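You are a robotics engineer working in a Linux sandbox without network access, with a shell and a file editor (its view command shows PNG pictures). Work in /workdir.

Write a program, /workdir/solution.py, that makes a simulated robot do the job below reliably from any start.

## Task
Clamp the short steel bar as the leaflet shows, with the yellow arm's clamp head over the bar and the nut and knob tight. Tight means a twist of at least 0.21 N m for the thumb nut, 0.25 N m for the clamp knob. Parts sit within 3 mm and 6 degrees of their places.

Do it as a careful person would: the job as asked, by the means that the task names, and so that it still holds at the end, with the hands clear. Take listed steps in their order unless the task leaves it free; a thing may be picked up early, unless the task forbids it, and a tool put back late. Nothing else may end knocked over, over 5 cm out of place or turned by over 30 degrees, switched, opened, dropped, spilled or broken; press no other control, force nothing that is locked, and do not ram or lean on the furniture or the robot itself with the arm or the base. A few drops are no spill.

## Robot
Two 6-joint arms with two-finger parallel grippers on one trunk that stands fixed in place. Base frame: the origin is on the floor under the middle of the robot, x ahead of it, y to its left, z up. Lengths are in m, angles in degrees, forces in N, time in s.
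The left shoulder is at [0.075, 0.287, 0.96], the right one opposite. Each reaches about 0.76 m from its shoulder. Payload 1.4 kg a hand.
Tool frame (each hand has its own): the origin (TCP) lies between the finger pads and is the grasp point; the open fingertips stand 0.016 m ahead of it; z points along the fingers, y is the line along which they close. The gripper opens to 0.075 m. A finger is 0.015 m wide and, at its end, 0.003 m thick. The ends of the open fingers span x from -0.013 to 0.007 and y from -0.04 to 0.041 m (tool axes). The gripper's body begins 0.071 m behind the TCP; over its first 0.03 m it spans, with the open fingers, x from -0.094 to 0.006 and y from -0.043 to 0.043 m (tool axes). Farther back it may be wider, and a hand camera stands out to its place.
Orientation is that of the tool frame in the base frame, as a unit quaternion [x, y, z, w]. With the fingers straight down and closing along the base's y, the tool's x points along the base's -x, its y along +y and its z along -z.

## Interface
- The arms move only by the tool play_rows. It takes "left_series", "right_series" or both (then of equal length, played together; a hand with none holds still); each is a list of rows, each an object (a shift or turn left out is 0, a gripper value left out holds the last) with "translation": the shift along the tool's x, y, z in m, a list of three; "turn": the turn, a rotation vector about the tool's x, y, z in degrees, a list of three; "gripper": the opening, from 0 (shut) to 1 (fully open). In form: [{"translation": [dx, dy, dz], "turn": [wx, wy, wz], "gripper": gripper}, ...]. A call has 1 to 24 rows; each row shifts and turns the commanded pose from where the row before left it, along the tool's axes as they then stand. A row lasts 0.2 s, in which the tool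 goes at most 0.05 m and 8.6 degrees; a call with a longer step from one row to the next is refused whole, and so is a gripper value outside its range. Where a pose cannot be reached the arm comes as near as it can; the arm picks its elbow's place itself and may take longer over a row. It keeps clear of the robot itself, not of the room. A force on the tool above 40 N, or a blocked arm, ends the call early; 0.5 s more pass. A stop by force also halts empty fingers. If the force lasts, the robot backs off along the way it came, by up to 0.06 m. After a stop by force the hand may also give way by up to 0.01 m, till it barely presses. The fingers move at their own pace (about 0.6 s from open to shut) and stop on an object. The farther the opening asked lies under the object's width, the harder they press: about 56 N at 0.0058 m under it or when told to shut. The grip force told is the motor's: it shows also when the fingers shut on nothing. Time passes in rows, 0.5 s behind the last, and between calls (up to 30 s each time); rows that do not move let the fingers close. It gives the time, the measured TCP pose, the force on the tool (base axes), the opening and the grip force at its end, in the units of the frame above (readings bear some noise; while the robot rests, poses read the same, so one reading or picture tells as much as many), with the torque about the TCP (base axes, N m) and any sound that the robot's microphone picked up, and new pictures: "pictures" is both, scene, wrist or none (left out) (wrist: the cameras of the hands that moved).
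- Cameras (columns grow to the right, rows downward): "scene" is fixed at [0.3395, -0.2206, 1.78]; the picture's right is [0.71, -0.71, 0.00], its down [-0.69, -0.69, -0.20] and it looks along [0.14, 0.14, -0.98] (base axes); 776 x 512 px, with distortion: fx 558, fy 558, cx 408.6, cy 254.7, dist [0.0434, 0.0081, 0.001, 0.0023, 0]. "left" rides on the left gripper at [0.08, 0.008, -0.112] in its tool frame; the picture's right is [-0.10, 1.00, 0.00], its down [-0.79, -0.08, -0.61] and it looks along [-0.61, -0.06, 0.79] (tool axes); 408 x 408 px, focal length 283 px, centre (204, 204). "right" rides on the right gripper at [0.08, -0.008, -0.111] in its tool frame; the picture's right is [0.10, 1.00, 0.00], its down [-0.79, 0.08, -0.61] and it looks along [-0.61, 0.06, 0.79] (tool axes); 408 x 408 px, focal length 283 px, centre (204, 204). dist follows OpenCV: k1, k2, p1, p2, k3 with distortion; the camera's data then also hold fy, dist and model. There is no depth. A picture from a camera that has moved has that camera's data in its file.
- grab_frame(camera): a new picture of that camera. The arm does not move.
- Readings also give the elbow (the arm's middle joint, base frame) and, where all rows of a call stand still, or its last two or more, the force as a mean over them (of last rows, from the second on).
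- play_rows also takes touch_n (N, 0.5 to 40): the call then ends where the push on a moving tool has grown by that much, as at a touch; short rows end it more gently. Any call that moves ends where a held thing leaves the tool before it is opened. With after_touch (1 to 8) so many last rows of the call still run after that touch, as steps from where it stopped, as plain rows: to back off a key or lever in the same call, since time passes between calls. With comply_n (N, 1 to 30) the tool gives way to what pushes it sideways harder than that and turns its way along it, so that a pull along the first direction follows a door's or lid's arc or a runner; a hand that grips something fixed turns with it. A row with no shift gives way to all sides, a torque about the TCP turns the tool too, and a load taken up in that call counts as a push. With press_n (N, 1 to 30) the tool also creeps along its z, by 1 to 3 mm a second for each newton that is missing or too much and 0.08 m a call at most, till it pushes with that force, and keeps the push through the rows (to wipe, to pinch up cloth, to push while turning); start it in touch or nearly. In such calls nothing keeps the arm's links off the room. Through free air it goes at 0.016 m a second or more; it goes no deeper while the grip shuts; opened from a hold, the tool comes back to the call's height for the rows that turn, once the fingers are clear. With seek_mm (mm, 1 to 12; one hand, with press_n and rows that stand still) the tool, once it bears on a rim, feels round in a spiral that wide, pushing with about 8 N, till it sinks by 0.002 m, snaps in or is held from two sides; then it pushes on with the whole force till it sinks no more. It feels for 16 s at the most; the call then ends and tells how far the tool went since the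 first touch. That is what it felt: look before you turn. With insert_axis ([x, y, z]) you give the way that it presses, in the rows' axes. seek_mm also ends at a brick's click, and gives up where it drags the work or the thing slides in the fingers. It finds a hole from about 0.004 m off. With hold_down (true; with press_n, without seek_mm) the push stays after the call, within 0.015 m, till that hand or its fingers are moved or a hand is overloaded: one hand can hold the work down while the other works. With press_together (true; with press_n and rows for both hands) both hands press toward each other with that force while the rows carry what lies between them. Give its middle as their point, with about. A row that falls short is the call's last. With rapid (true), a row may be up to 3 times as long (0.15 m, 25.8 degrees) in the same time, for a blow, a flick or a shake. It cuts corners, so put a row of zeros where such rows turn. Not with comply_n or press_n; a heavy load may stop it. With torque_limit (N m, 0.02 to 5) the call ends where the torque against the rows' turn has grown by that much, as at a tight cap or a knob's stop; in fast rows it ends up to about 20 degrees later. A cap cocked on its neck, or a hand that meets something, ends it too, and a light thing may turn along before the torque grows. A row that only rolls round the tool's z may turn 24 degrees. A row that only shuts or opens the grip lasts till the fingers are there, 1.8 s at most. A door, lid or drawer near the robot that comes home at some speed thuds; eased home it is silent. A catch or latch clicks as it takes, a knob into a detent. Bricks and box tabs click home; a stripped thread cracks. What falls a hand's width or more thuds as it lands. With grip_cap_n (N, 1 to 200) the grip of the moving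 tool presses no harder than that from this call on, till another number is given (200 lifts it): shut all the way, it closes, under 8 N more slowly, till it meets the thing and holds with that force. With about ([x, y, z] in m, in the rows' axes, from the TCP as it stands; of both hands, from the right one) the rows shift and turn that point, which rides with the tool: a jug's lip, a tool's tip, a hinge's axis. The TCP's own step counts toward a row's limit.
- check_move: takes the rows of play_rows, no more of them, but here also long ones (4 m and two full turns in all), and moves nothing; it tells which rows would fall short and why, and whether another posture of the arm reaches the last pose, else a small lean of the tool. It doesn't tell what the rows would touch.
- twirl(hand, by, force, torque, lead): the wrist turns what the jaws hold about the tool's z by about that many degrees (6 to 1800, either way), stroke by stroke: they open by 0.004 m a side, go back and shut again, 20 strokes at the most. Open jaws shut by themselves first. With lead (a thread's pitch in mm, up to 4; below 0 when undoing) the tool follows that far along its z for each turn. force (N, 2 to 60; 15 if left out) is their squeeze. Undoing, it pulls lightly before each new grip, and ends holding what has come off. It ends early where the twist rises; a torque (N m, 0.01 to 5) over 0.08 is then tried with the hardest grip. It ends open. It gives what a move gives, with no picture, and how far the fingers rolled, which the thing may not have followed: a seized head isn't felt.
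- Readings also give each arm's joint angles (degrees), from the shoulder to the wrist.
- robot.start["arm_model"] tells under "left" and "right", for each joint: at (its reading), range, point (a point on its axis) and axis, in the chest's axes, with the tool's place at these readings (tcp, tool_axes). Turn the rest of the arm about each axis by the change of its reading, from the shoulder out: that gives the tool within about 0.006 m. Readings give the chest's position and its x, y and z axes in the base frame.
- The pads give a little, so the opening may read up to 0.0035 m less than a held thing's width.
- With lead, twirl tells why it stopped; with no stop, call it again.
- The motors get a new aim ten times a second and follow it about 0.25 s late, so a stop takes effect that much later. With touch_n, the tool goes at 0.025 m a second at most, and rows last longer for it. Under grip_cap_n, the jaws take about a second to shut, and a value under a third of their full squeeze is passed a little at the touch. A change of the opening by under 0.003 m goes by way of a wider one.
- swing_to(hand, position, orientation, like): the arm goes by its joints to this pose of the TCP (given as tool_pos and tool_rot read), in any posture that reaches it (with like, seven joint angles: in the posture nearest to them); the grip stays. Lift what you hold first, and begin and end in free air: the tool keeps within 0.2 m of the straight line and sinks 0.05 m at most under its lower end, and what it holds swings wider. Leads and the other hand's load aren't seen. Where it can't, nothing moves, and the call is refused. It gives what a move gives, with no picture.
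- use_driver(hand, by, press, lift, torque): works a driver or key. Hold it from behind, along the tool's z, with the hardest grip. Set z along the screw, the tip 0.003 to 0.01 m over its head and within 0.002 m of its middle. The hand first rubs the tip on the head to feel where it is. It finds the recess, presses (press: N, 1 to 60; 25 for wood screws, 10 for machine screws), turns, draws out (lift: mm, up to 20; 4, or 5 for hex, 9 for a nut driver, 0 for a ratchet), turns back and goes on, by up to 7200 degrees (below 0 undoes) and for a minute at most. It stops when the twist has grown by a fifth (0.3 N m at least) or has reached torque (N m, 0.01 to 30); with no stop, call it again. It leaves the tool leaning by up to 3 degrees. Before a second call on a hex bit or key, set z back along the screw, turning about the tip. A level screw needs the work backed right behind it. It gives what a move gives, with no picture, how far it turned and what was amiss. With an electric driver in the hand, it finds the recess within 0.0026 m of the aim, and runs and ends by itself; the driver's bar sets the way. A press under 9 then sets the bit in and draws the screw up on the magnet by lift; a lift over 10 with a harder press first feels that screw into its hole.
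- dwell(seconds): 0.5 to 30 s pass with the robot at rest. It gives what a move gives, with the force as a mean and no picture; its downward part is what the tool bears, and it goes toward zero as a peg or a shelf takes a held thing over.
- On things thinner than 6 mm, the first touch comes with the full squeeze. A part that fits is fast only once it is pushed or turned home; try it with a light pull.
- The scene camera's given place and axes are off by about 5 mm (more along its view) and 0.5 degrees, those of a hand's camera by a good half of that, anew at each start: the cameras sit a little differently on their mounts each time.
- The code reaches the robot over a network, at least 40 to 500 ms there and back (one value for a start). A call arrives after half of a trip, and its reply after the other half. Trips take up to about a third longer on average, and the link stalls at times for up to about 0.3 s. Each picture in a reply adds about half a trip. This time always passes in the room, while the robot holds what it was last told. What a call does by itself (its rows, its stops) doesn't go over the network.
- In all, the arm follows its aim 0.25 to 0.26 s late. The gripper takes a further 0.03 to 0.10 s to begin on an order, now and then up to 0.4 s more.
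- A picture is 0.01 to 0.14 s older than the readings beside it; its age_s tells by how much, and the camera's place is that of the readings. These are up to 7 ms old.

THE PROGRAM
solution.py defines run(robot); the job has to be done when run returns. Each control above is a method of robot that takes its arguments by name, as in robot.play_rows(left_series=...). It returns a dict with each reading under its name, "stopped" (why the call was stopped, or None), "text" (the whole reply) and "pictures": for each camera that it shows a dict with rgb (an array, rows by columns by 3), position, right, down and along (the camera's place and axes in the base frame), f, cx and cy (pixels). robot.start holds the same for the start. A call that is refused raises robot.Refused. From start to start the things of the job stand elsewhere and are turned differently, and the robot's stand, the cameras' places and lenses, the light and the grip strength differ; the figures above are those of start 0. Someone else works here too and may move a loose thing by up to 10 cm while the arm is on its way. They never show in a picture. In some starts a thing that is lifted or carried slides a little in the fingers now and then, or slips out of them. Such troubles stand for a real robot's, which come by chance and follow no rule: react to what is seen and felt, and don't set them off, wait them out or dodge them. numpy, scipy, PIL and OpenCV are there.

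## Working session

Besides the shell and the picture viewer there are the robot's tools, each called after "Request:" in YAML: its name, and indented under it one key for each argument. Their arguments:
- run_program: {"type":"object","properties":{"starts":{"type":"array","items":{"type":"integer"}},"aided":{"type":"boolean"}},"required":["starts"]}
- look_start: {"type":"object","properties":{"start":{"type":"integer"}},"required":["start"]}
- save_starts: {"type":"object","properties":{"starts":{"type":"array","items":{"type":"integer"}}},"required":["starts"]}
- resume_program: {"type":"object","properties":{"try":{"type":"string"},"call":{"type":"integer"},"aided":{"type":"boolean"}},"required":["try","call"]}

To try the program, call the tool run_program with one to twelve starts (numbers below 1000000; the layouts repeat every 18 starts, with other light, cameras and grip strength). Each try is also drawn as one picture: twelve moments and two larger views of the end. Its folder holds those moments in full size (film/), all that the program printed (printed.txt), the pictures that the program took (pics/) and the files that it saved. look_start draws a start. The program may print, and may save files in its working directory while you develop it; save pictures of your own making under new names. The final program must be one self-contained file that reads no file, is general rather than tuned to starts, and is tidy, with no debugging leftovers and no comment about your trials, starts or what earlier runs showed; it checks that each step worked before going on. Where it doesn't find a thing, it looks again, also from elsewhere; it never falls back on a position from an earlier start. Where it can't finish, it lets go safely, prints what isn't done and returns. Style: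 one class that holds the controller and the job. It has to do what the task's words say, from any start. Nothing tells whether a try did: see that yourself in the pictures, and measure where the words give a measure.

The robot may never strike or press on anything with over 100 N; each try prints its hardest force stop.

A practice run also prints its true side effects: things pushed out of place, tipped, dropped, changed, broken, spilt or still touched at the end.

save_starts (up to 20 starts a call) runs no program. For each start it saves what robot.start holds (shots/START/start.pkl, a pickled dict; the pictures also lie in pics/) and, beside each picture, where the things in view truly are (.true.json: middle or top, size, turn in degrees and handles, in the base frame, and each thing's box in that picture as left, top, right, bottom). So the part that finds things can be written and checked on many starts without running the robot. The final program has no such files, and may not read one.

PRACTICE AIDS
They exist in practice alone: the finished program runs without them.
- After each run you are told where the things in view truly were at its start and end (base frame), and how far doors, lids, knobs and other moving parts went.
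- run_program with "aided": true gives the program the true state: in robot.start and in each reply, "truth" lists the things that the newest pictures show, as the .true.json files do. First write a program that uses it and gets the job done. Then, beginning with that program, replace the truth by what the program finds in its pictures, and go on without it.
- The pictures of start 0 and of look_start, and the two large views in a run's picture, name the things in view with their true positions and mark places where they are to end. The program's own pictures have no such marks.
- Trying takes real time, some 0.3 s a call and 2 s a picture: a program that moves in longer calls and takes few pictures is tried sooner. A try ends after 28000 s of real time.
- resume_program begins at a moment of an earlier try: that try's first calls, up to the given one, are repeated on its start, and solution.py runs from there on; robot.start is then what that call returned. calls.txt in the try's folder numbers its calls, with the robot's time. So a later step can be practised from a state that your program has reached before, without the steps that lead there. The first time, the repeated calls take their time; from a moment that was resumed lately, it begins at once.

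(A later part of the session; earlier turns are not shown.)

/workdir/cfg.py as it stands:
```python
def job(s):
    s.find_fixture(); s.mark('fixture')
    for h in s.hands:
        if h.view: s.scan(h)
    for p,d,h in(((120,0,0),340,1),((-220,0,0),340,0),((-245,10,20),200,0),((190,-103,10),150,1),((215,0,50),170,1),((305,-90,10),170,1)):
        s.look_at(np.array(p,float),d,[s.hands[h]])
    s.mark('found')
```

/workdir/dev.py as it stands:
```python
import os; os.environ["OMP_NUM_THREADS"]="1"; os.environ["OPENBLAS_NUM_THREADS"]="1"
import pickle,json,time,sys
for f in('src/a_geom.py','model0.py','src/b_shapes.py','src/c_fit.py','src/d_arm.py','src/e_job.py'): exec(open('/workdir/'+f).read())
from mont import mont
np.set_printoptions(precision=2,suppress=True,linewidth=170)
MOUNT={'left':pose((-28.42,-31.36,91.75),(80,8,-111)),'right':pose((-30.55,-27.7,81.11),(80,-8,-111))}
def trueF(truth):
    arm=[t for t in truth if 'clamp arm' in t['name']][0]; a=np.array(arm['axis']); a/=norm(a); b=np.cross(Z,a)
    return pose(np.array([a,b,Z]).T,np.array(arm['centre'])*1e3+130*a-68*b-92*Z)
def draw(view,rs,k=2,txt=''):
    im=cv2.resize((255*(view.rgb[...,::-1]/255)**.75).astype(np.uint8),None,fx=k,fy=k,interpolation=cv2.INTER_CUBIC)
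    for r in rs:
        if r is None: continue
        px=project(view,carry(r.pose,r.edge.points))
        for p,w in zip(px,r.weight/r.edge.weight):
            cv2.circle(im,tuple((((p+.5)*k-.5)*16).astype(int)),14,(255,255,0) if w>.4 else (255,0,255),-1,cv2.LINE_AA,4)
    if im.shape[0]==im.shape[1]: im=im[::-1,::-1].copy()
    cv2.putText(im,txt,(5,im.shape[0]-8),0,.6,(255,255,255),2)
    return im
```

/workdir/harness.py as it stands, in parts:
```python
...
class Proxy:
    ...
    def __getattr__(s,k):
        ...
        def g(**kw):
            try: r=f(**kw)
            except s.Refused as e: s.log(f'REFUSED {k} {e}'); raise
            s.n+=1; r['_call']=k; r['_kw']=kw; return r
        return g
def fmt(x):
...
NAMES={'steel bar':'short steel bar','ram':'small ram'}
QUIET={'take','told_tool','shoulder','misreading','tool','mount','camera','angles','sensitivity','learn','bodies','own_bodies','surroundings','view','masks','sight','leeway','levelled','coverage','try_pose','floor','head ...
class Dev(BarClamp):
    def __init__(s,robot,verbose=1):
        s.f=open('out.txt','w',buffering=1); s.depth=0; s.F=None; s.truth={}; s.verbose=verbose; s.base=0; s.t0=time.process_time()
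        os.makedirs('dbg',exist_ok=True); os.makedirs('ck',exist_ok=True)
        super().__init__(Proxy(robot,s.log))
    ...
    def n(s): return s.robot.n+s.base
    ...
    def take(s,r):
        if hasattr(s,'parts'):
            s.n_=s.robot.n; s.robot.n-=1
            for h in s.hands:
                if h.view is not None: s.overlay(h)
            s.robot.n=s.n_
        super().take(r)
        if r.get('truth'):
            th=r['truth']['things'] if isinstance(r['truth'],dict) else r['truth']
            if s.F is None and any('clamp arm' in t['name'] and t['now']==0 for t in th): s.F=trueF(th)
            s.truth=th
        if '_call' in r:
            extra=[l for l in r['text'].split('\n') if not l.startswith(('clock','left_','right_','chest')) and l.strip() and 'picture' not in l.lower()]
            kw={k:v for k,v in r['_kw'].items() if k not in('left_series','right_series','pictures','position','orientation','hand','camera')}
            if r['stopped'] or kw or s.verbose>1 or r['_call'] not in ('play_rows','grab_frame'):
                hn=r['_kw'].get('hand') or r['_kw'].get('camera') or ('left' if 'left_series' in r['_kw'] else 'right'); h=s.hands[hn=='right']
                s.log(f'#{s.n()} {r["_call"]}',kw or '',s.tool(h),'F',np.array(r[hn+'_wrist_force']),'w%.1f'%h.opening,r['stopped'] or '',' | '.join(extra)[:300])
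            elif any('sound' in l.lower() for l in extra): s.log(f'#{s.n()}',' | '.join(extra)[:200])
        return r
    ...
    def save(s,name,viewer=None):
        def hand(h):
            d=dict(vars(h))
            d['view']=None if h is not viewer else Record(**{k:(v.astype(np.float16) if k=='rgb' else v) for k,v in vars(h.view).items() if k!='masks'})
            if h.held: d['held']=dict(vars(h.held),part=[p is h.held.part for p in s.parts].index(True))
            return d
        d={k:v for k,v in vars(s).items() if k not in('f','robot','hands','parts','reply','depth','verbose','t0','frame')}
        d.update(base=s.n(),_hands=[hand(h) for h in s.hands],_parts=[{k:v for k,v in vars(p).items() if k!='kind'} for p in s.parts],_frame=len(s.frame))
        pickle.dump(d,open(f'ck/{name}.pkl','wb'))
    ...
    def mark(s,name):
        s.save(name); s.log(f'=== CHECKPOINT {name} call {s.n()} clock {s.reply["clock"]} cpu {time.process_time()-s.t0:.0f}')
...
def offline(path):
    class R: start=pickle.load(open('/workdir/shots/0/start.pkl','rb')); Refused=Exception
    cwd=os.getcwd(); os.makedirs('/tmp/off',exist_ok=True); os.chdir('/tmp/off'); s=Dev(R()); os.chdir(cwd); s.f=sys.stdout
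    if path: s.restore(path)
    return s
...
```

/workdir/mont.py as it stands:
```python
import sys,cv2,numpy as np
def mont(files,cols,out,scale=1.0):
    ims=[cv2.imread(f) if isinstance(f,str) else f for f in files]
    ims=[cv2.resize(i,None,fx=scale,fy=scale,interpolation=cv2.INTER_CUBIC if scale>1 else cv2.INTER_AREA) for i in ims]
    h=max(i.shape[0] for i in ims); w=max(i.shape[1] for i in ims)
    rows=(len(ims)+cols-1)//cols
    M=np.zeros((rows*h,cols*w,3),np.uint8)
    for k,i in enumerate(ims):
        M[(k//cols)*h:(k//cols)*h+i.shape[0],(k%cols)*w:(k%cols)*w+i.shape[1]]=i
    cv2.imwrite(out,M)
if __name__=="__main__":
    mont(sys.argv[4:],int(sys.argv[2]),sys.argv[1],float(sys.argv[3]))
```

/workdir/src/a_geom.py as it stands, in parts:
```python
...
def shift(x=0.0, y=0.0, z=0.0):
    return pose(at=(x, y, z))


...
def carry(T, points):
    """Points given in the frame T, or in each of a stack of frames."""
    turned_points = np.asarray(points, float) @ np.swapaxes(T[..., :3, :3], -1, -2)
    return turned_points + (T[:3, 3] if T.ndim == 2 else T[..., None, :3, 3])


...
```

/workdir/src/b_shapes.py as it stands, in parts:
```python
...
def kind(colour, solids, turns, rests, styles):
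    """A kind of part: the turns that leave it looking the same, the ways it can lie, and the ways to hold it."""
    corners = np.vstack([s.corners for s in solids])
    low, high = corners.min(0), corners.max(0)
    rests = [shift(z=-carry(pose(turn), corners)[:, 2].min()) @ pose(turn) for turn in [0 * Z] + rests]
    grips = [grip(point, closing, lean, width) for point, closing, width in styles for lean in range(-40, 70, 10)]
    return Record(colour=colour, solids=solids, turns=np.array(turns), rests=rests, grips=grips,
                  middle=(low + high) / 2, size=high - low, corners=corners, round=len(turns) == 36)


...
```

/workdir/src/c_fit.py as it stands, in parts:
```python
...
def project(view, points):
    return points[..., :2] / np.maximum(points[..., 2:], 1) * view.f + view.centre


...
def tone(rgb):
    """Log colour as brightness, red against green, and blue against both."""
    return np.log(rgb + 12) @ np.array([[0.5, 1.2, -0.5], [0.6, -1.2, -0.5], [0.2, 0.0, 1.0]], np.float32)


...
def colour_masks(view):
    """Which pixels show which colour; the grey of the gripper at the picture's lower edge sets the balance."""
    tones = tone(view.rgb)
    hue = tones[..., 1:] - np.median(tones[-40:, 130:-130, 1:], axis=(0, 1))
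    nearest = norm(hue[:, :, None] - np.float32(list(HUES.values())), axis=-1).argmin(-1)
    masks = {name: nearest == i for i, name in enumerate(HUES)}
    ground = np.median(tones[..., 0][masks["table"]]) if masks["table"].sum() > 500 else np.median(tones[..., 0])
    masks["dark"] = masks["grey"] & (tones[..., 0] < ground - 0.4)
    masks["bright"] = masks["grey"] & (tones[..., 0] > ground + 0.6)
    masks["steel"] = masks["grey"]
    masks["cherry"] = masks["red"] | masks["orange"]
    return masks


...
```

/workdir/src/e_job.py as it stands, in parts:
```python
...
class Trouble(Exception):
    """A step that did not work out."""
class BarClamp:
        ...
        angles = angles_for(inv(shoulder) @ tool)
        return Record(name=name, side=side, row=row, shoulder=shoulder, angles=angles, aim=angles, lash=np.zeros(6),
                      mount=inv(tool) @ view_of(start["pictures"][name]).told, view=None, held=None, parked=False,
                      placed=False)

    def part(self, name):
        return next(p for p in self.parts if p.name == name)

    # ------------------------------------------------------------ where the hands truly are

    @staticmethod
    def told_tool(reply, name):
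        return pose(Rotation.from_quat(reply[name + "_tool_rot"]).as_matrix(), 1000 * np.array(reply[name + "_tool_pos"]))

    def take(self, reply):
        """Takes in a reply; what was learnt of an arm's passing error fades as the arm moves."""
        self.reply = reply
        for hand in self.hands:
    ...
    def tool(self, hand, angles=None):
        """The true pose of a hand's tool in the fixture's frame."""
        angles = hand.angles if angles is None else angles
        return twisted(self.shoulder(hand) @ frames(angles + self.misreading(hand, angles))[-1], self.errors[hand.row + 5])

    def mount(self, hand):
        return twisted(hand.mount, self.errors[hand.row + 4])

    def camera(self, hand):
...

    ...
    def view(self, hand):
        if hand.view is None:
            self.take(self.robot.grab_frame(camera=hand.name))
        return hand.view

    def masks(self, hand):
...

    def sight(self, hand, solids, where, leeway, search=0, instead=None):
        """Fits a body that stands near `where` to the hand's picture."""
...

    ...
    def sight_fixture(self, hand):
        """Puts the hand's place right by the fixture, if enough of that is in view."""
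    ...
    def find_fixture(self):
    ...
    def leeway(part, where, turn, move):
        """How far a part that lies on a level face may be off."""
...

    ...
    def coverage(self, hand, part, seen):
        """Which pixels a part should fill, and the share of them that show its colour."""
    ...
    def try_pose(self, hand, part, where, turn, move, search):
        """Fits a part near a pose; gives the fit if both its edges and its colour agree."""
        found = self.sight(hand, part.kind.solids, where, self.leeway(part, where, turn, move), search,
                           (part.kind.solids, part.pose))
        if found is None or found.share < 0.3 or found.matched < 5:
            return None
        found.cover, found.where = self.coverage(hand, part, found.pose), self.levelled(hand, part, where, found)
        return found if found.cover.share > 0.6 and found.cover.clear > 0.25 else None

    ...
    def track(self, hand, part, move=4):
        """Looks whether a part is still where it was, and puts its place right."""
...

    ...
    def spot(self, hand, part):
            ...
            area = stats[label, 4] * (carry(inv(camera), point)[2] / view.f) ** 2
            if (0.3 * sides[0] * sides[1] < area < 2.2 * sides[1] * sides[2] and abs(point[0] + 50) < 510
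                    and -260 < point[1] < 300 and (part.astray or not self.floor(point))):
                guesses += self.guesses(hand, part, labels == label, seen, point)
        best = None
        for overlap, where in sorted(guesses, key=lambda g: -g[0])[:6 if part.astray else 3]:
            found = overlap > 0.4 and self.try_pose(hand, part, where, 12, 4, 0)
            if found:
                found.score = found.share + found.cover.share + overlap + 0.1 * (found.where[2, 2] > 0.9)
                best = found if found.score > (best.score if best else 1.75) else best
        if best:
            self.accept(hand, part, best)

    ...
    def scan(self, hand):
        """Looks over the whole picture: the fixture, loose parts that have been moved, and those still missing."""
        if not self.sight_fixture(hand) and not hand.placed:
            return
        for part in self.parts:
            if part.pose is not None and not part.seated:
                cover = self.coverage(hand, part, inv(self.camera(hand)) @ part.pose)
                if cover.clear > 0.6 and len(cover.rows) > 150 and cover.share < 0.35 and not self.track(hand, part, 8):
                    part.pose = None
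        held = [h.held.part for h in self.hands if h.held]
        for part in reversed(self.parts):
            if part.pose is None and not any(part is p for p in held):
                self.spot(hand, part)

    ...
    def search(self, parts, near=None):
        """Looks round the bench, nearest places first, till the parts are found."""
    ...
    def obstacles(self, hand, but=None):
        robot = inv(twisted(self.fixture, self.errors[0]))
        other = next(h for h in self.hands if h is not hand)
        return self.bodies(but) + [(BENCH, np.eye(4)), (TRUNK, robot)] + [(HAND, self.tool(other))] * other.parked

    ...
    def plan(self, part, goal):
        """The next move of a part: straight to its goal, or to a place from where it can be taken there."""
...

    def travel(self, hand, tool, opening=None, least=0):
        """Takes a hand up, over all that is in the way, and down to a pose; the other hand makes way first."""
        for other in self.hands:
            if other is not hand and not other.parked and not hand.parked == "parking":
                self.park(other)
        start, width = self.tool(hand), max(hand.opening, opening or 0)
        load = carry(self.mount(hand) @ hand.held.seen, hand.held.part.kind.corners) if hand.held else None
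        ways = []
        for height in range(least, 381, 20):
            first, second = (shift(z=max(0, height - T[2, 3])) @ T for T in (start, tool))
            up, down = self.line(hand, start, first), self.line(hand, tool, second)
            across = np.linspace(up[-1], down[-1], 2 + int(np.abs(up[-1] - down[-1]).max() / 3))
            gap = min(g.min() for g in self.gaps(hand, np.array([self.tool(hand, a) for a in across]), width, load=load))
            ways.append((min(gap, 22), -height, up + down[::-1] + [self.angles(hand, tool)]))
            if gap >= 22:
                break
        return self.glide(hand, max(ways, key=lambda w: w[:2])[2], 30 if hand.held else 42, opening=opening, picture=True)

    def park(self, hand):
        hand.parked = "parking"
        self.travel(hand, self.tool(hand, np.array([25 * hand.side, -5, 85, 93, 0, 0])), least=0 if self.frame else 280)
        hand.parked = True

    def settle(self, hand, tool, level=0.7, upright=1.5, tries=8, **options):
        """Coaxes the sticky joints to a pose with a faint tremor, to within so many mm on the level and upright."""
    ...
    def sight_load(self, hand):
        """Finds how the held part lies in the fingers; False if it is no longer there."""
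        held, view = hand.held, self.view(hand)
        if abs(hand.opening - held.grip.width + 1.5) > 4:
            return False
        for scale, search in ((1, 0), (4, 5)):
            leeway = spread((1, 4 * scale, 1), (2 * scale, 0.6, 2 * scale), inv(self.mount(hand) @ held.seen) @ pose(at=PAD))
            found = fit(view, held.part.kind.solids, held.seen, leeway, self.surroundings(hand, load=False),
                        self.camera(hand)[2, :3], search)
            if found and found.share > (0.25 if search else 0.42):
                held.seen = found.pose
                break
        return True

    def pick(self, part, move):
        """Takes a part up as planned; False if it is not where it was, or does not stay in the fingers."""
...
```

```bash
cd /workdir; cat runs/012_start0/out.txt | cut -c1-170 | tail -n +10; ls runs/012_start0/dbg
```

```text
>look_at [120.   0.   0.] 340 [right] @0
   travel @1 left <-520.8 136.6 286.0 y-105 t5> True
 travel @2 right <65.6 -80.6 191.3 y-119 t20> True
   fix fit(0.68 182) tool moved [ 1.5 -1.5 -0.7]
   = thumb nut <191.2 -102.5 0.0 y0 t0> sh0.36 cov0.78 sc1.97 true [ 189.6 -103.1    8. ] y35 t0 err [ 1.6  0.7 -0.5]
<look_at right 0.9s
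>look_at [-220.    0.    0.] 340 [left] @2
   travel @3 right <53.1 -413.0 286.0 y-161 t5> True
 travel @4 left <-279.6 -20.2 204.5 y-168 t10> True
   fix fit(0.54 241) tool moved [ 2.  -2.4 -0.6]
   = end stop <-283.2 145.6 0.0 y110 t0> sh0.60 cov0.89 sc2.41 true [-282.7  145.8   13. ] y-70 t0 err [-0.4 -0.2  0. ]
<look_at left 1.3s
>look_at [-245.   10.   20.] 200 [left] @4
 travel @5 left <-240.2 3.5 100.9 y-167 t10> True
   fix fit(0.60 195) tool moved [ 1.8  0.4 -1. ]
<look_at left 0.9s
>look_at [ 190. -103.   10.] 150 [right] @5
   travel @6 left <-510.5 139.3 283.9 y-106 t4> True
 travel @7 right <187.3 -88.4 54.4 y-112 t30> True
   fix fit(0.47 50) tool moved [0.2 0.4 0.9]
<look_at right 1.0s
>look_at [215.   0.  50.] 170 [right] @7
 travel @8 right <201.2 -5.0 106.5 y-127 t40> True
  sight_fixture False @8 0.0s
<look_at right 0.5s
>look_at [305. -90.  10.] 170 [right] @8
 travel @9 right <290.5 -92.0 66.5 y-139 t40> True
  sight_fixture False @9 0.0s
<look_at right 0.4s
=== CHECKPOINT found call 9 clock 32.6 cpu 10
=== CHECKPOINT end call 9 clock 32.6 cpu 10
0000l.jpg
0000r.jpg
0001l.jpg
0002r.jpg
0003r.jpg
0004l.jpg
0005l.jpg
0006l.jpg
0007r.jpg
0008r.jpg
0009r.jpg
```

```bash
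cd /workdir; d=runs/012_start0/dbg; python3 mont.py v/a.png 3 0.75 $d/0002r.jpg $d/0004l.jpg $d/0005l.jpg $d/0007r.jpg $d/0008r.jpg $d/0009r.jpg
```

```text
(no output)
```

View /workdir/v/a.png

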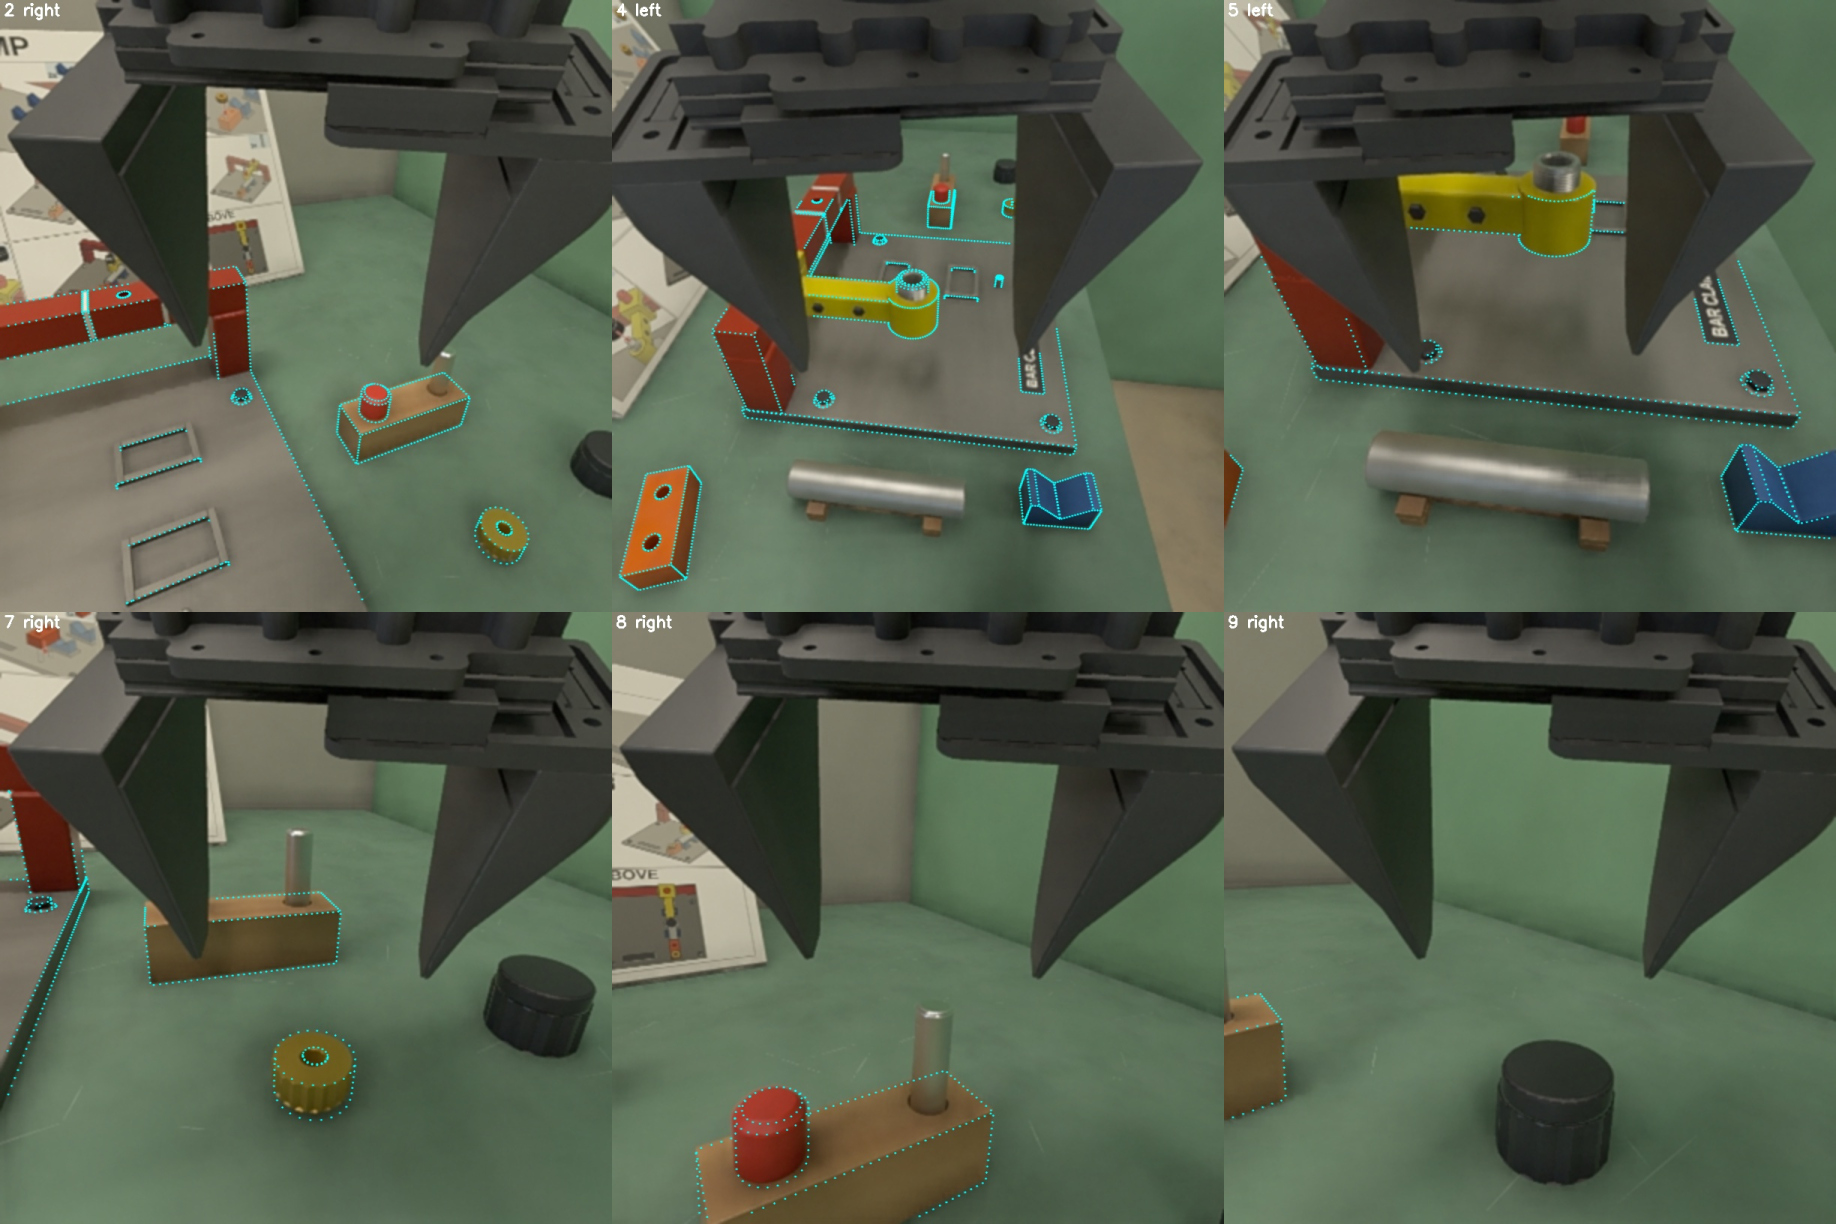

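```bash
cd /workdir; cat > t2.py <<'E'
from harness import *
ims=[]
for ck,name,at in(('v0004l','steel bar',(-245,10,8)),('v0005l','steel bar',(-245,10,8)),('v0007r','ram',(215,0,0)),('v0008r','ram',(215,0,0)),('v0007r','clamp knob',(305,-90,0)),('v0009r','clamp knob',(305,-90,0))):
    s=offline(f'runs/012_start0/ck/{ck}.pkl'); h=s.hands[ck[-1]=='r']; p=s.part(name)
    if name=='clamp knob': at=(*carry(inv(s.F),[670,-344,740])[:2],0)
    W=shift(*at); f=s.sight(h,p.kind.solids,W,s.leeway(p,W,5,4),3)
    c=s.coverage(h,p,f.pose); print(ck,name,f.share,f.matched,c.share,c.clear,fmt(s.camera(h)@f.pose))
    t=tone(h.view.rgb); hue=t[...,1:]-np.median(t[-40:,130:-130,1:],axis=(0,1)); m=s.masks(h)
    print('  hue',np.percentile(hue[c.rows,c.columns],[10,50,90],axis=0).T.ravel(),'L',np.percentile(t[c.rows,c.columns,0],[10,50,90]),'table',np.median(hue[m['table']],0),np.median(t[...,0][m['table']]),'grip',np.median(t[-40:,130:-130],axis=(0,1)))
    im=draw(h.view,[f],3); x,y=(407-project(h.view,carry(f.pose,p.kind.middle)))*3; x=int(np.clip(x,300,924)); y=int(np.clip(y,200,1024)); ims.append(im[y-200:y+200,x-300:x+300])
mont(ims,3,'v/a.png')
E
python3 t2.py
```

```text
v0004l steel bar 0.2256899839493834 18.229993544728753 0.9857142857142858 0.9364548494983278 <-243.1 9.9 4.6 y0 t0>
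  hue [-0.08 -0.01  0.04 -0.17 -0.07  0.02] L [5.6  6.06 6.84] table [-0.26 -0.1 ] 5.7741838 grip [ 4.72 -0.01 -0.03]
v0005l steel bar 0.2520757196263603 28.816886042266937 0.9615384615384616 0.9662162162162162 <-243.9 9.6 7.1 y0 t0>
  hue [-0.1  -0.02  0.05 -0.2  -0.08  0.02] L [5.46 5.8  6.42] table [-0.25 -0.1 ] 5.7199345 grip [ 4.61 -0.01 -0.04]
v0007r ram 0.24998074948358592 11.376091462311472 0.5238095238095238 0.5653846153846154 <216.1 1.6 0.5 y0 t0>
  hue [-0.26  0.15  0.27 -0.54 -0.27 -0.08] L [5.15 5.56 5.95] table [-0.27 -0.05] 5.778252 grip [ 4.88  0.01 -0.1 ]
v0008r ram 0.21223394170784282 11.930402415374381 0.4624277456647399 0.5766666666666667 <215.6 -0.1 0.8 y-0 t0>
  hue [-0.24  0.15  0.34 -0.56 -0.35 -0.1 ] L [5.38 5.61 5.81] table [-0.29 -0.07] 5.818024 grip [ 4.88  0.01 -0.09]
v0007r clamp knob 0.43299214915713563 41.89884551279323 0.48727272727272725 0.9450171821305842 <299.7 -93.9 0.3 y-0 t0>
  hue [-0.23 -0.13 -0.07 -0.05  0.01  0.1 ] L [4.22 4.47 4.93] table [-0.27 -0.05] 5.778252 grip [ 4.88  0.01 -0.1 ]
v0009r clamp knob 0.452749345129992 53.17123840956897 0.40425531914893614 0.9690721649484536 <299.0 -95.1 -0.1 y-0 t0>
  hue [-0.21 -0.14 -0.09 -0.04  0.    0.07] L [4.34 4.6  4.83] table [-0.31 -0.07] 5.8175488 grip [ 5.04  0.01 -0.09]
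```

View /workdir/v/a.png

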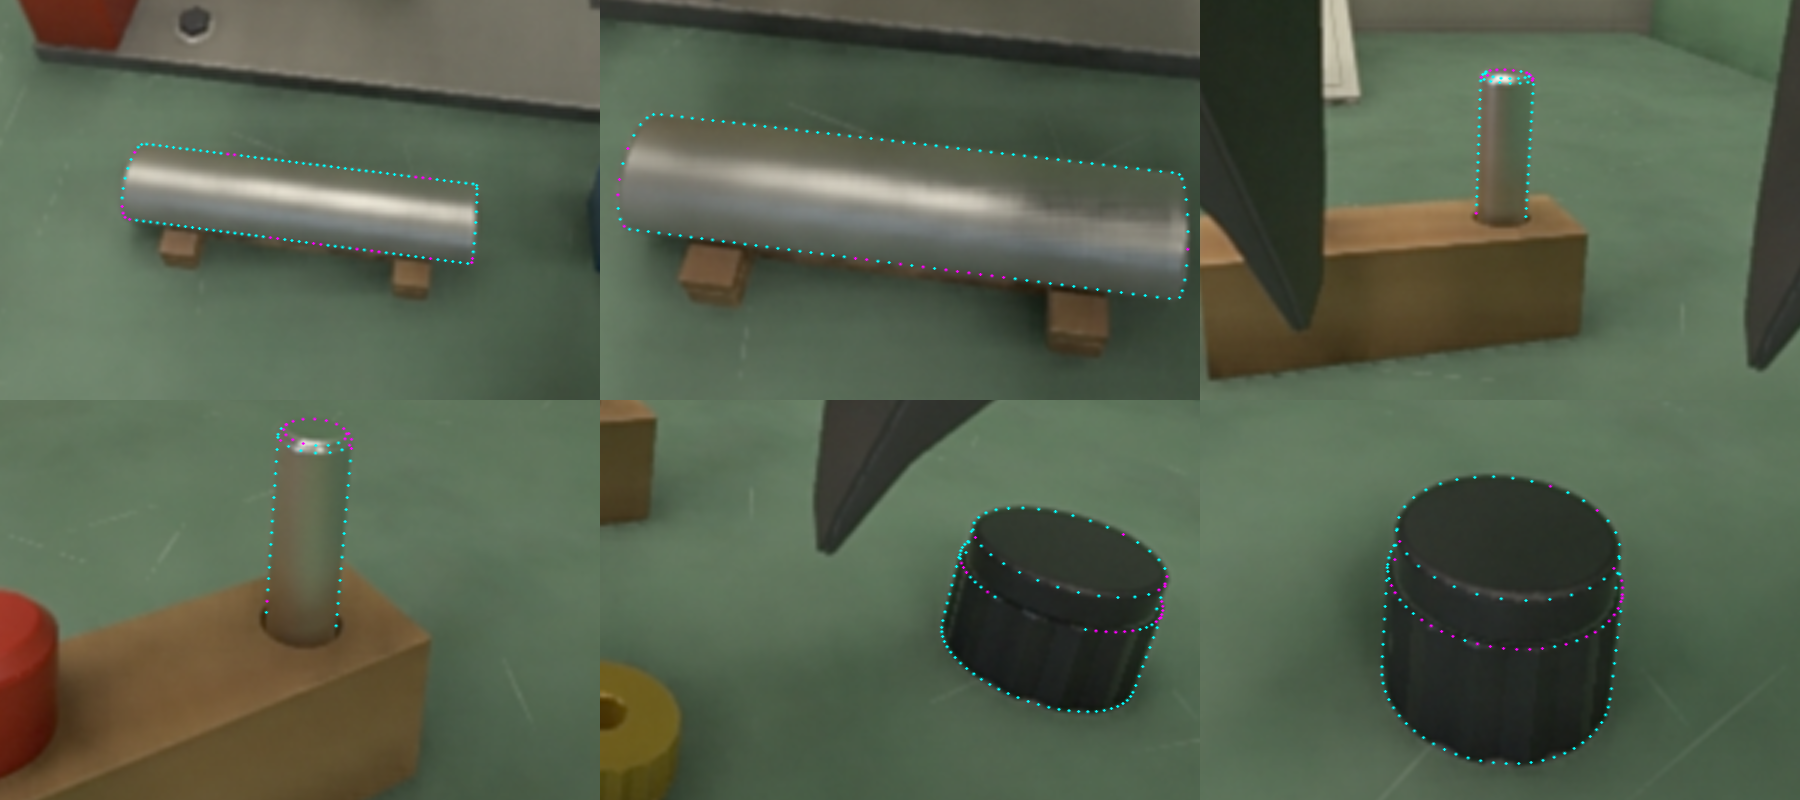

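```bash
cd /workdir; python3 - <<'E'
s=open('/workdir/src/c_fit.py').read()
s=s.replace('''masks["dark"] = masks["grey"] & (tones[..., 0] < ground - 0.4)''','''masks["dark"] = (masks["grey"] | masks["table"]) & (tones[..., 0] < ground - 0.7)''')
open('/workdir/src/c_fit.py','w').write(s)
s=open('/workdir/src/b_shapes.py').read()
s=s.replace("corners=corners, round=len(turns) == 36)","corners=corners, round=len(turns) == 36,\n                  contrast=0.5 if colour == \"steel\" else 1)")
open('/workdir/src/b_shapes.py','w').write(s)
s=open('/workdir/src/e_job.py').read()
s=s.replace("found.share < 0.3 or found.matched < 5:","found.share < 0.28 * part.kind.contrast or found.matched < 5:")
s=s.replace("return found if found.cover.share > 0.6 and found.cover.clear > 0.25 else None","return found if (found.cover.share > 0.55 or part.name == \"ram\") and found.cover.clear > 0.25 else None")
s=s.replace("found.score = found.share + found.cover.share","found.score = found.share / kind.contrast + found.cover.share")
s=s.replace("if cover.clear > 0.6 and len(cover.rows) > 150 and cover.share < 0.35 and not self.track(hand, part, 8):","if (cover.clear > 0.6 and len(cover.rows) > 150 and cover.share < 0.35 and part.name != \"ram\"\n                        and not self.track(hand, part, 8)):")
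s=s.replace("found.share > (0.25 if search else 0.42):","found.share > (0.25 if search else 0.42) * held.part.kind.contrast:")
s=s.replace('''        for other in self.hands:
            if other is not hand and not other.parked and not hand.parked == "parking":
                self.park(other)
        start, width''','''        other = self.other(hand)
        if not other.parked and not parking:
            self.park(other)
        start, width''')
s=s.replace("def travel(self, hand, tool, opening=None, least=0):","def travel(self, hand, tool, opening=None, least=0, parking=False):")
s=s.replace("opening=opening, picture=True)\n\n    def park","opening=opening,\n                          picture=not parking)\n\n    def park")
s=s.replace('''        hand.parked = "parking"
        self.travel(hand, self.tool(hand, np.array([25 * hand.side, -5, 85, 93, 0, 0])), least=0 if self.frame else 280)
''','''        rest = self.tool(hand, np.array([25 * hand.side, -5, 85, 93, 0, 0]))
        self.travel(hand, rest, least=0 if self.frame else 280, parking=True)
''')
s=s.replace("        other = next(h for h in self.hands if h is not hand)\n","        other = self.other(hand)\n")
s=s.replace('''    # ------------------------------------------------------------ where the hands truly are
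''','''    def other(self, hand):
        return self.hands[hand is self.hands[0]]

    # ------------------------------------------------------------ where the hands truly are
''')
s+='''
    # ------------------------------------------------------------ placing

    def load(self, hand):
        """Where the held part is."""
        return self.camera(hand) @ hand.held.seen

    def holding(self, hand, where):
        """The tool's pose that has the held part at `where`."""
        return where @ inv(self.mount(hand) @ hand.held.seen)

    def observe(self, hand):
        self.sight_fixture(hand)
        if not self.sight_load(hand):
            raise Trouble(f"the {hand.held.part.name} slipped out of the fingers")

    def bring(self, hand, where, rise=25, level=0.6):
        """Brings the held part down to a pose in free air, by sight."""
        self.travel(hand, self.holding(hand, shift(z=rise) @ where))
        self.observe(hand)
        self.settle(hand, self.holding(hand, shift(z=8) @ where), 2, 3)
        for _ in range(3):
            self.observe(hand)
            if self.settle(hand, self.holding(hand, where), level, 1.5, tries=0):
                break
            self.settle(hand, self.holding(hand, where), level, 1.2)

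    def press(self, hand, force, rows=4, **options):
        """Pushes straight down with the tool."""
        down = -self.tool(hand)[2, :3]
        self.take(self.robot.play_rows(**{hand.name + "_series": [{}] * rows}, press_n=force, insert_axis=down.tolist(),
                                       pictures="wrist", **options))
'''
open('/workdir/src/e_job.py','w').write(s)
s=open('/workdir/harness.py').read()
s=s.replace("'guesses'}","'guesses','other','observe'}")
open('/workdir/harness.py','w').write(s)
E
cat > cfg.py <<'E'
def job(s):
    s.find_fixture(); s.mark('fixture')
    for h in s.hands:
        if h.view: s.scan(h)
    s.search(s.parts); s.mark('found')
    p=s.parts[0]; m=s.plan(p,shift(0,38,12)); h=m.hand
    if s.pick(p,m):
        s.mark('picked')
        s.bring(h,shift(z=8)@m.target); s.mark('over')
        s.press(h,8,seek_mm=3); s.observe(h)
E
```

```text
(no output)
```

Request:
run_program:
  starts: [0]
  aided: true

```text
start 0: the program crashed; ended at 30 s after 15 calls; force stops 0; side effects: none; picture: runs/013_start0/film.png
truly, at the start (base frame, m): vee block middle [0.281, 0.017, 0.755], turned 48.0 degrees; vee block middle [0.231, 0.169, 0.755], turned -17.0 degrees; end stop middle [0.43, 0.236, 0.753], turned -115.0 degrees; short steel bar middle [0.361, 0.113, 0.76], turned -45.0 degrees; index pin middle [0.636, -0.177, 0.767], turned -45.0 degrees; small ram middle [0.679, -0.219, 0.776], turned -45.0 degrees; thumb nut middle [0.588, -0.274, 0.748], turned -10.0 degrees; clamp knob middle [0.67, -0.344, 0.754], turned -77.0 degrees; small clamp arm middle [0.483, 0.073, 0.832], slid to 0.0 (shut 0.0, open 0.164)
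truly, at the end (base frame, m): vee block middle [0.281, 0.017, 0.755], turned 48.0 degrees; vee block middle [0.231, 0.169, 0.755], turned -17.0 degrees; end stop middle [0.43, 0.236, 0.753], turned -115.0 degrees; short steel bar middle [0.361, 0.113, 0.76], turned -45.0 degrees; index pin middle [0.636, -0.177, 0.767], turned -45.0 degrees; small ram middle [0.679, -0.219, 0.776], turned -45.0 degrees; thumb nut middle [0.588, -0.274, 0.748], turned -10.0 degrees; clamp knob middle [0.67, -0.344, 0.754], turned -77.0 degrees; small clamp arm middle [0.483, 0.073, 0.832], slid to 0.0 (shut 0.0, open 0.164); shaft collar middle [0.155, 0.488, 0.748], turned -45.0 degrees; flat parts box right back ear middle [0.043, 0.549, 0.741], turned to 0.0 degrees (shut 90.0, open 0.0); flat parts box right lid wing middle [0.093, 0.613, 0.741], turned to 0.0 degrees (shut 90.0, open 0.0); flat parts box right side middle [-0.015, 0.492, 0.741], turned to 0.0 degrees (shut 90.0, open 0.0); leaflet middle [0.236, 0.78, 0.873], turned -45.0 degrees
truly, parts that move: small clamp arm slides from 0 (shut) to 164 (open) mm: 0 at the start, 0 to 0 on the way, 0 at the end; flat parts box right back ear turns from 90 (shut) to 0 (open) degrees: 0 at the start, 0 to 0 on the way, 0 at the end; flat parts box right lid wing turns from 90 (shut) to 0 (open) degrees: 0 at the start, 0 to 0 on the way, 0 at the end; flat parts box right side turns from 90 (shut) to 0 (open) degrees: 0 at the start, 0 to 0 on the way, 0 at the end
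r/harness.py", line 133, in run
    try: g['job'](s)
         ~~~~~~~~^^^
  File "<string>", line 7, in job
  File "/workdir/harness.py", line 106, in g
    try: r=f(s,*a,**k)
           ~^^^^^^^^^^
  File "<string>", line 538, in pick
  File "/workdir/harness.py", line 106, in g
    try: r=f(s,*a,**k)
           ~^^^^^^^^^^
  File "<string>", line 168, in sight_fixture
  File "<string>", line 134, in view
  File "/workdir/harness.py", line 53, in take
    super().take(r)
    ~~~~~~~~~~~~^^^
  File "<string>", line 60, in take
  File "<string>", line 52, in told_tool
KeyError: 'left_tool_rot'

Traceback (most recent call last):
  File "/workdir/harness.py", line 137, in run
    s.mark('end')
    ~~~~~~^^^^^^^
  File "/workdir/harness.py", line 100, in mark
    s.save(name); s.log(f'=== CHECKPOINT {name} call {s.n()} clock {s.reply["clock"]} cpu {time.process_time()-s.t0:.0f}')
                                                                    ~~~~~~~^^^^^^^^^
KeyError: 'clock'
```

```bash
cd /workdir; cat runs/013_start0/out.txt | cut -c1-250 | tail -n +4
```

```text
  fix fit(0.55 216) tool moved [ 0. -0.  0.]
  = vee block <-233.9 -115.1 0.0 y93 t0> sh0.60 cov0.92 sc2.46 true [-233.2 -114.4   15. ] y93 t0 err [-0.7 -0.7 -0.2]
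  = vee block <-377.8 -42.8 0.0 y28 t0> sh0.63 cov0.81 sc2.27 true [-376.1  -42.3   15. ] y28 t0 err [-1.7 -0.5 -0.2]
  fix fit(0.61 259) tool moved [-11.5 -24.7  -4. ]
  = holder <185.4 -0.6 -0.0 y0 t0> sh0.78 cov0.81 sc2.37 
  = index pin <155.9 -0.4 2.0 y0 t0> sh0.59 cov0.89 sc0.00 true [155.   -0.6  27. ] y0 t0 err [ 0.9  0.2 -0. ]
  = steel bar <-245.1 11.0 6.5 y-0 t0> sh0.22 cov0.88 sc2.27 true [-244.6   10.    20. ] y0 t4 err [-0.5  1.  -1. ]
>search [vee block,vee block,end stop,thumb nut] @0
 >look_at [-310    0    0] 340 skip=0 @0
    travel @1 right <53.8 -412.0 285.0 y-161 t5> True
  travel @2 left <-333.0 -14.2 212.3 y-164 t0> True
    fix fit(0.50 100) tool moved [ 2.1  0.3 -0.1]
    = end stop <-283.6 146.1 0.0 y110 t0> sh0.60 cov0.84 sc2.31 true [-282.7  145.8   13. ] y-70 t0 err [-0.8  0.4  0. ]
 <look_at left 1.0s
 >look_at [200   0   0] 340 skip=0 @2
    travel @3 left <-514.2 139.1 285.5 y-106 t5> True
  travel @4 right <117.8 -99.3 171.6 y-126 t30> True
    fix fit(0.67 115) tool moved [ 0.7 -0.7 -0.7]
    = clamp knob <300.9 -93.5 -0.0 y0 t0> sh0.51 cov0.95 sc2.46 true [297.1 -94.6  14. ] y-32 t0 err [ 3.8  1.2 -0.4]
    = ram <215.8 0.2 -0.0 y0 t0> sh0.22 cov0.47 sc0.00 true [215.1   0.1  36. ] y0 t0 err [ 0.7  0.1 -0. ]
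    = thumb nut <191.4 -102.0 0.0 y0 t0> sh0.43 cov0.74 sc2.02 true [ 189.6 -103.1    8. ] y35 t0 err [ 1.8  1.1 -0.5]
 <look_at right 0.8s
=== CHECKPOINT found call 4 clock 15.3 cpu 6
>plan vee block <0.0 38.0 12.0 y0 t0> @4
<plan move(right lean30 w45 cost2.3 to<0.0 38.0 12.0 y180 t0> direct) 0.1s
>pick vee block move(right lean30 w45 cost2.3 to<0.0 38.0 12.0 y180 t0> direct) @4
 travel @5 right <-375.3 -47.5 69.2 y-62 t30> True
  sight_fixture False @5 0.0s
   = vee block <-379.8 -42.7 0.0 y28 t0> sh0.59 cov0.94 sc0.00 true [-376.1  -42.3   15. ] y28 t0 err [-3.7 -0.3 -0.2]
 settle False @14 [ 1.6  1.3 48. ]
Traceback (most recent call last):
  File "/workdir/harness.py", line 133, in run
    try: g['job'](s)
         ~~~~~~~~^^^
  File "<string>", line 7, in job
  File "/workdir/harness.py", line 106, in g
    try: r=f(s,*a,**k)
           ~^^^^^^^^^^
  File "<string>", line 538, in pick
  File "/workdir/harness.py", line 106, in g
    try: r=f(s,*a,**k)
           ~^^^^^^^^^^
  File "<string>", line 168, in sight_fixture
  File "<string>", line 134, in view
  File "/workdir/harness.py", line 53, in take
    super().take(r)
    ~~~~~~~~~~~~^^^
  File "<string>", line 60, in take
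  File "<string>", line 52, in told_tool
KeyError: 'left_tool_rot'
```

```bash
cd /workdir; python3 - <<'E'
s=open('/workdir/src/e_job.py').read()
s=s.replace("""            self.take(self.robot.grab_frame(camera=hand.name))
""","""            self.take({**self.reply, "pictures": self.robot.grab_frame(camera=hand.name)["pictures"]})
""")
open('/workdir/src/e_job.py','w').write(s)
s=open('/workdir/harness.py').read()
s=s.replace("s.n+=1; r['_call']=k;","s.n+=1; s.truth=r.get('truth'); r['_call']=k;")
s=s.replace("""        if r.get('truth'):
            th=r['truth']['things'] if isinstance(r['truth'],dict) else r['truth']
""","""        tr=s.robot.truth if s.robot.n else r.get('truth')
        if tr:
            th=tr['things'] if isinstance(tr,dict) else tr
""")
s=s.replace("        if '_call' in r:\n","        if '_call' in r and not r.get('_seen'):\n            r['_seen']=True; print('#',s.n(),r['_call'],json.dumps(r['_kw'],default=str)[:3000],'\\n',r['text'],file=s.g)\n")
s=s.replace("s.f=open('out.txt','w',buffering=1);","s.f=open('out.txt','w',buffering=1); s.g=open('replies.txt','w',buffering=1);")
s=s.replace("not in('f','robot'","not in('f','g','robot'")
s=s.replace("elif any('sound' in l.lower() for l in extra)","elif extra")
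open('/workdir/harness.py','w').write(s)
E
cat > cfg.py <<'E'
RESUME='/workdir/runs/013_start0/ck/found.pkl'; VERBOSE=2
def job(s):
    p=s.parts[0]; m=s.plan(p,shift(0,38,12)); h=m.hand
    if s.pick(p,m):
        s.mark('picked')
        s.bring(h,shift(z=8)@m.target); s.mark('over')
        s.press(h,8,seek_mm=3); s.observe(h)
E
```

```text
(no output)
```

View /workdir/runs/013_start0/film.png

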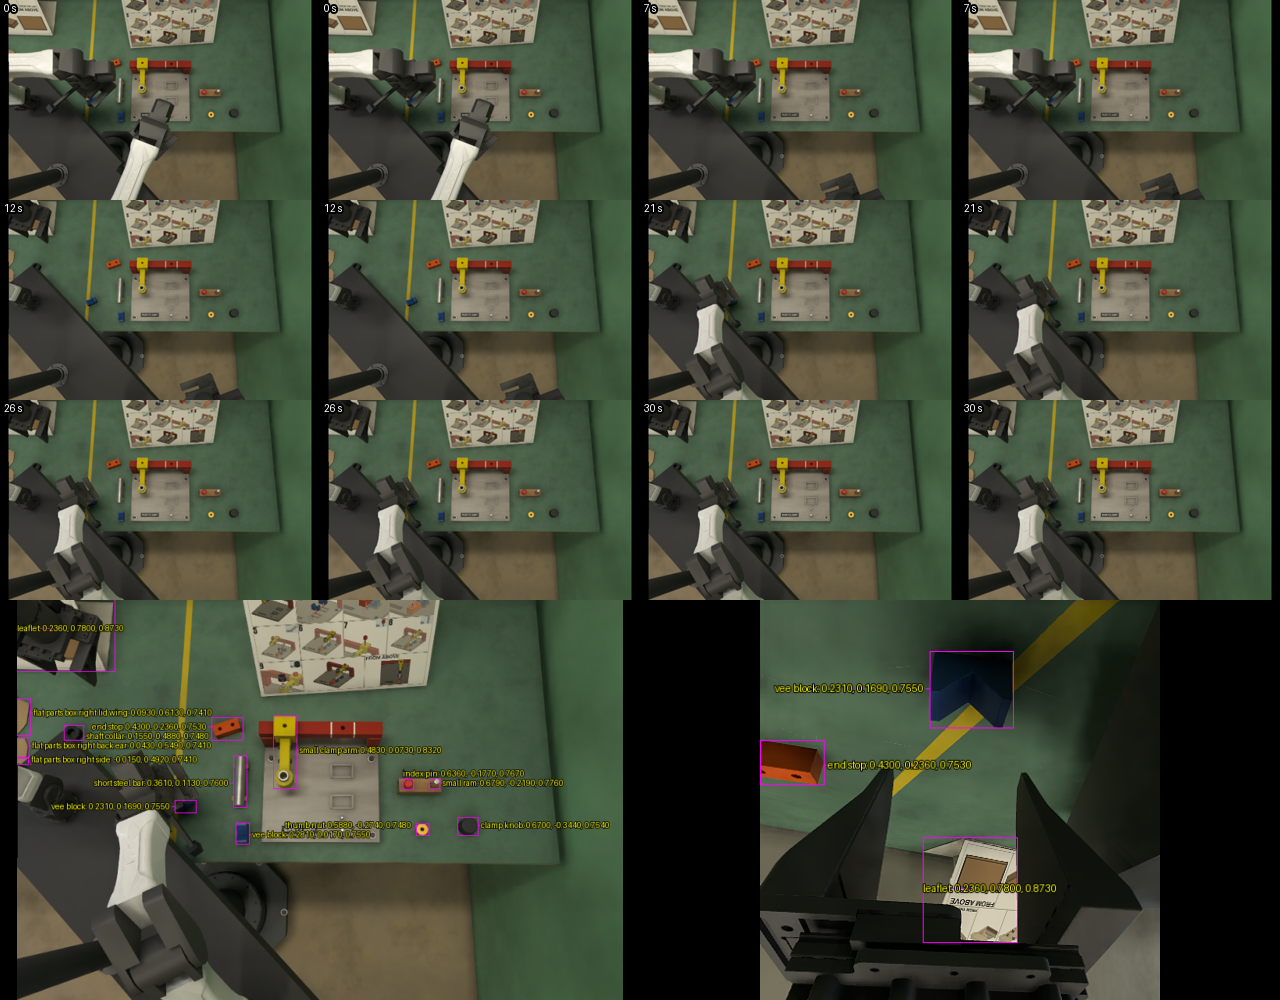

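Request:
resume_program:
  try: "013_start0"
  call: 4
  aided: true

```text
start 0: the program ran to its end; ended at 50 s after 27 calls; force stops 0; side effects: none; picture: runs/014_start0/film.png
truly, at the start (base frame, m): vee block middle [0.281, 0.017, 0.755], turned 48.0 degrees; vee block middle [0.231, 0.169, 0.755], turned -17.0 degrees; end stop middle [0.43, 0.236, 0.753], turned -115.0 degrees; short steel bar middle [0.361, 0.113, 0.76], turned -45.0 degrees; index pin middle [0.636, -0.177, 0.767], turned -45.0 degrees; small ram middle [0.679, -0.219, 0.776], turned -45.0 degrees; thumb nut middle [0.588, -0.274, 0.748], turned -10.0 degrees; clamp knob middle [0.67, -0.344, 0.754], turned -77.0 degrees; small clamp arm middle [0.483, 0.073, 0.832], slid to 0.0 (shut 0.0, open 0.164)
truly, at the end (base frame, m): vee block middle [0.281, 0.017, 0.755], turned 48.0 degrees; vee block middle [0.231, 0.169, 0.755], turned -17.0 degrees; end stop middle [0.43, 0.236, 0.753], turned -115.0 degrees; short steel bar middle [0.361, 0.113, 0.76], turned -45.0 degrees; index pin middle [0.636, -0.177, 0.767], turned -45.0 degrees; small ram middle [0.679, -0.219, 0.776], turned -45.0 degrees; thumb nut middle [0.588, -0.274, 0.748], turned -10.0 degrees; clamp knob middle [0.67, -0.344, 0.754], turned -77.0 degrees; small clamp arm middle [0.483, 0.073, 0.832], slid to 0.0 (shut 0.0, open 0.164); shaft collar middle [0.155, 0.488, 0.748], turned -45.0 degrees; flat parts box right back ear middle [0.043, 0.549, 0.741], turned to 0.0 degrees (shut 90.0, open 0.0); flat parts box right lid wing middle [0.093, 0.613, 0.741], turned to 0.0 degrees (shut 90.0, open 0.0); flat parts box right side middle [-0.015, 0.492, 0.741], turned to 0.0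 degrees (shut 90.0, open 0.0); leaflet middle [0.236, 0.78, 0.873], turned -45.0 degrees
truly, parts that move: small clamp arm slides from 0 (shut) to 164 (open) mm: 0 at the start, 0 to 0 on the way, 0 at the end; flat parts box right back ear turns from 90 (shut) to 0 (open) degrees: 0 at the start, 0 to 0 on the way, 0 at the end; flat parts box right lid wing turns from 90 (shut) to 0 (open) degrees: 0 at the start, 0 to 0 on the way, 0 at the end; flat parts box right side turns from 90 (shut) to 0 (open) degrees: 0 at the start, 0 to 0 on the way, 0 at the end
```

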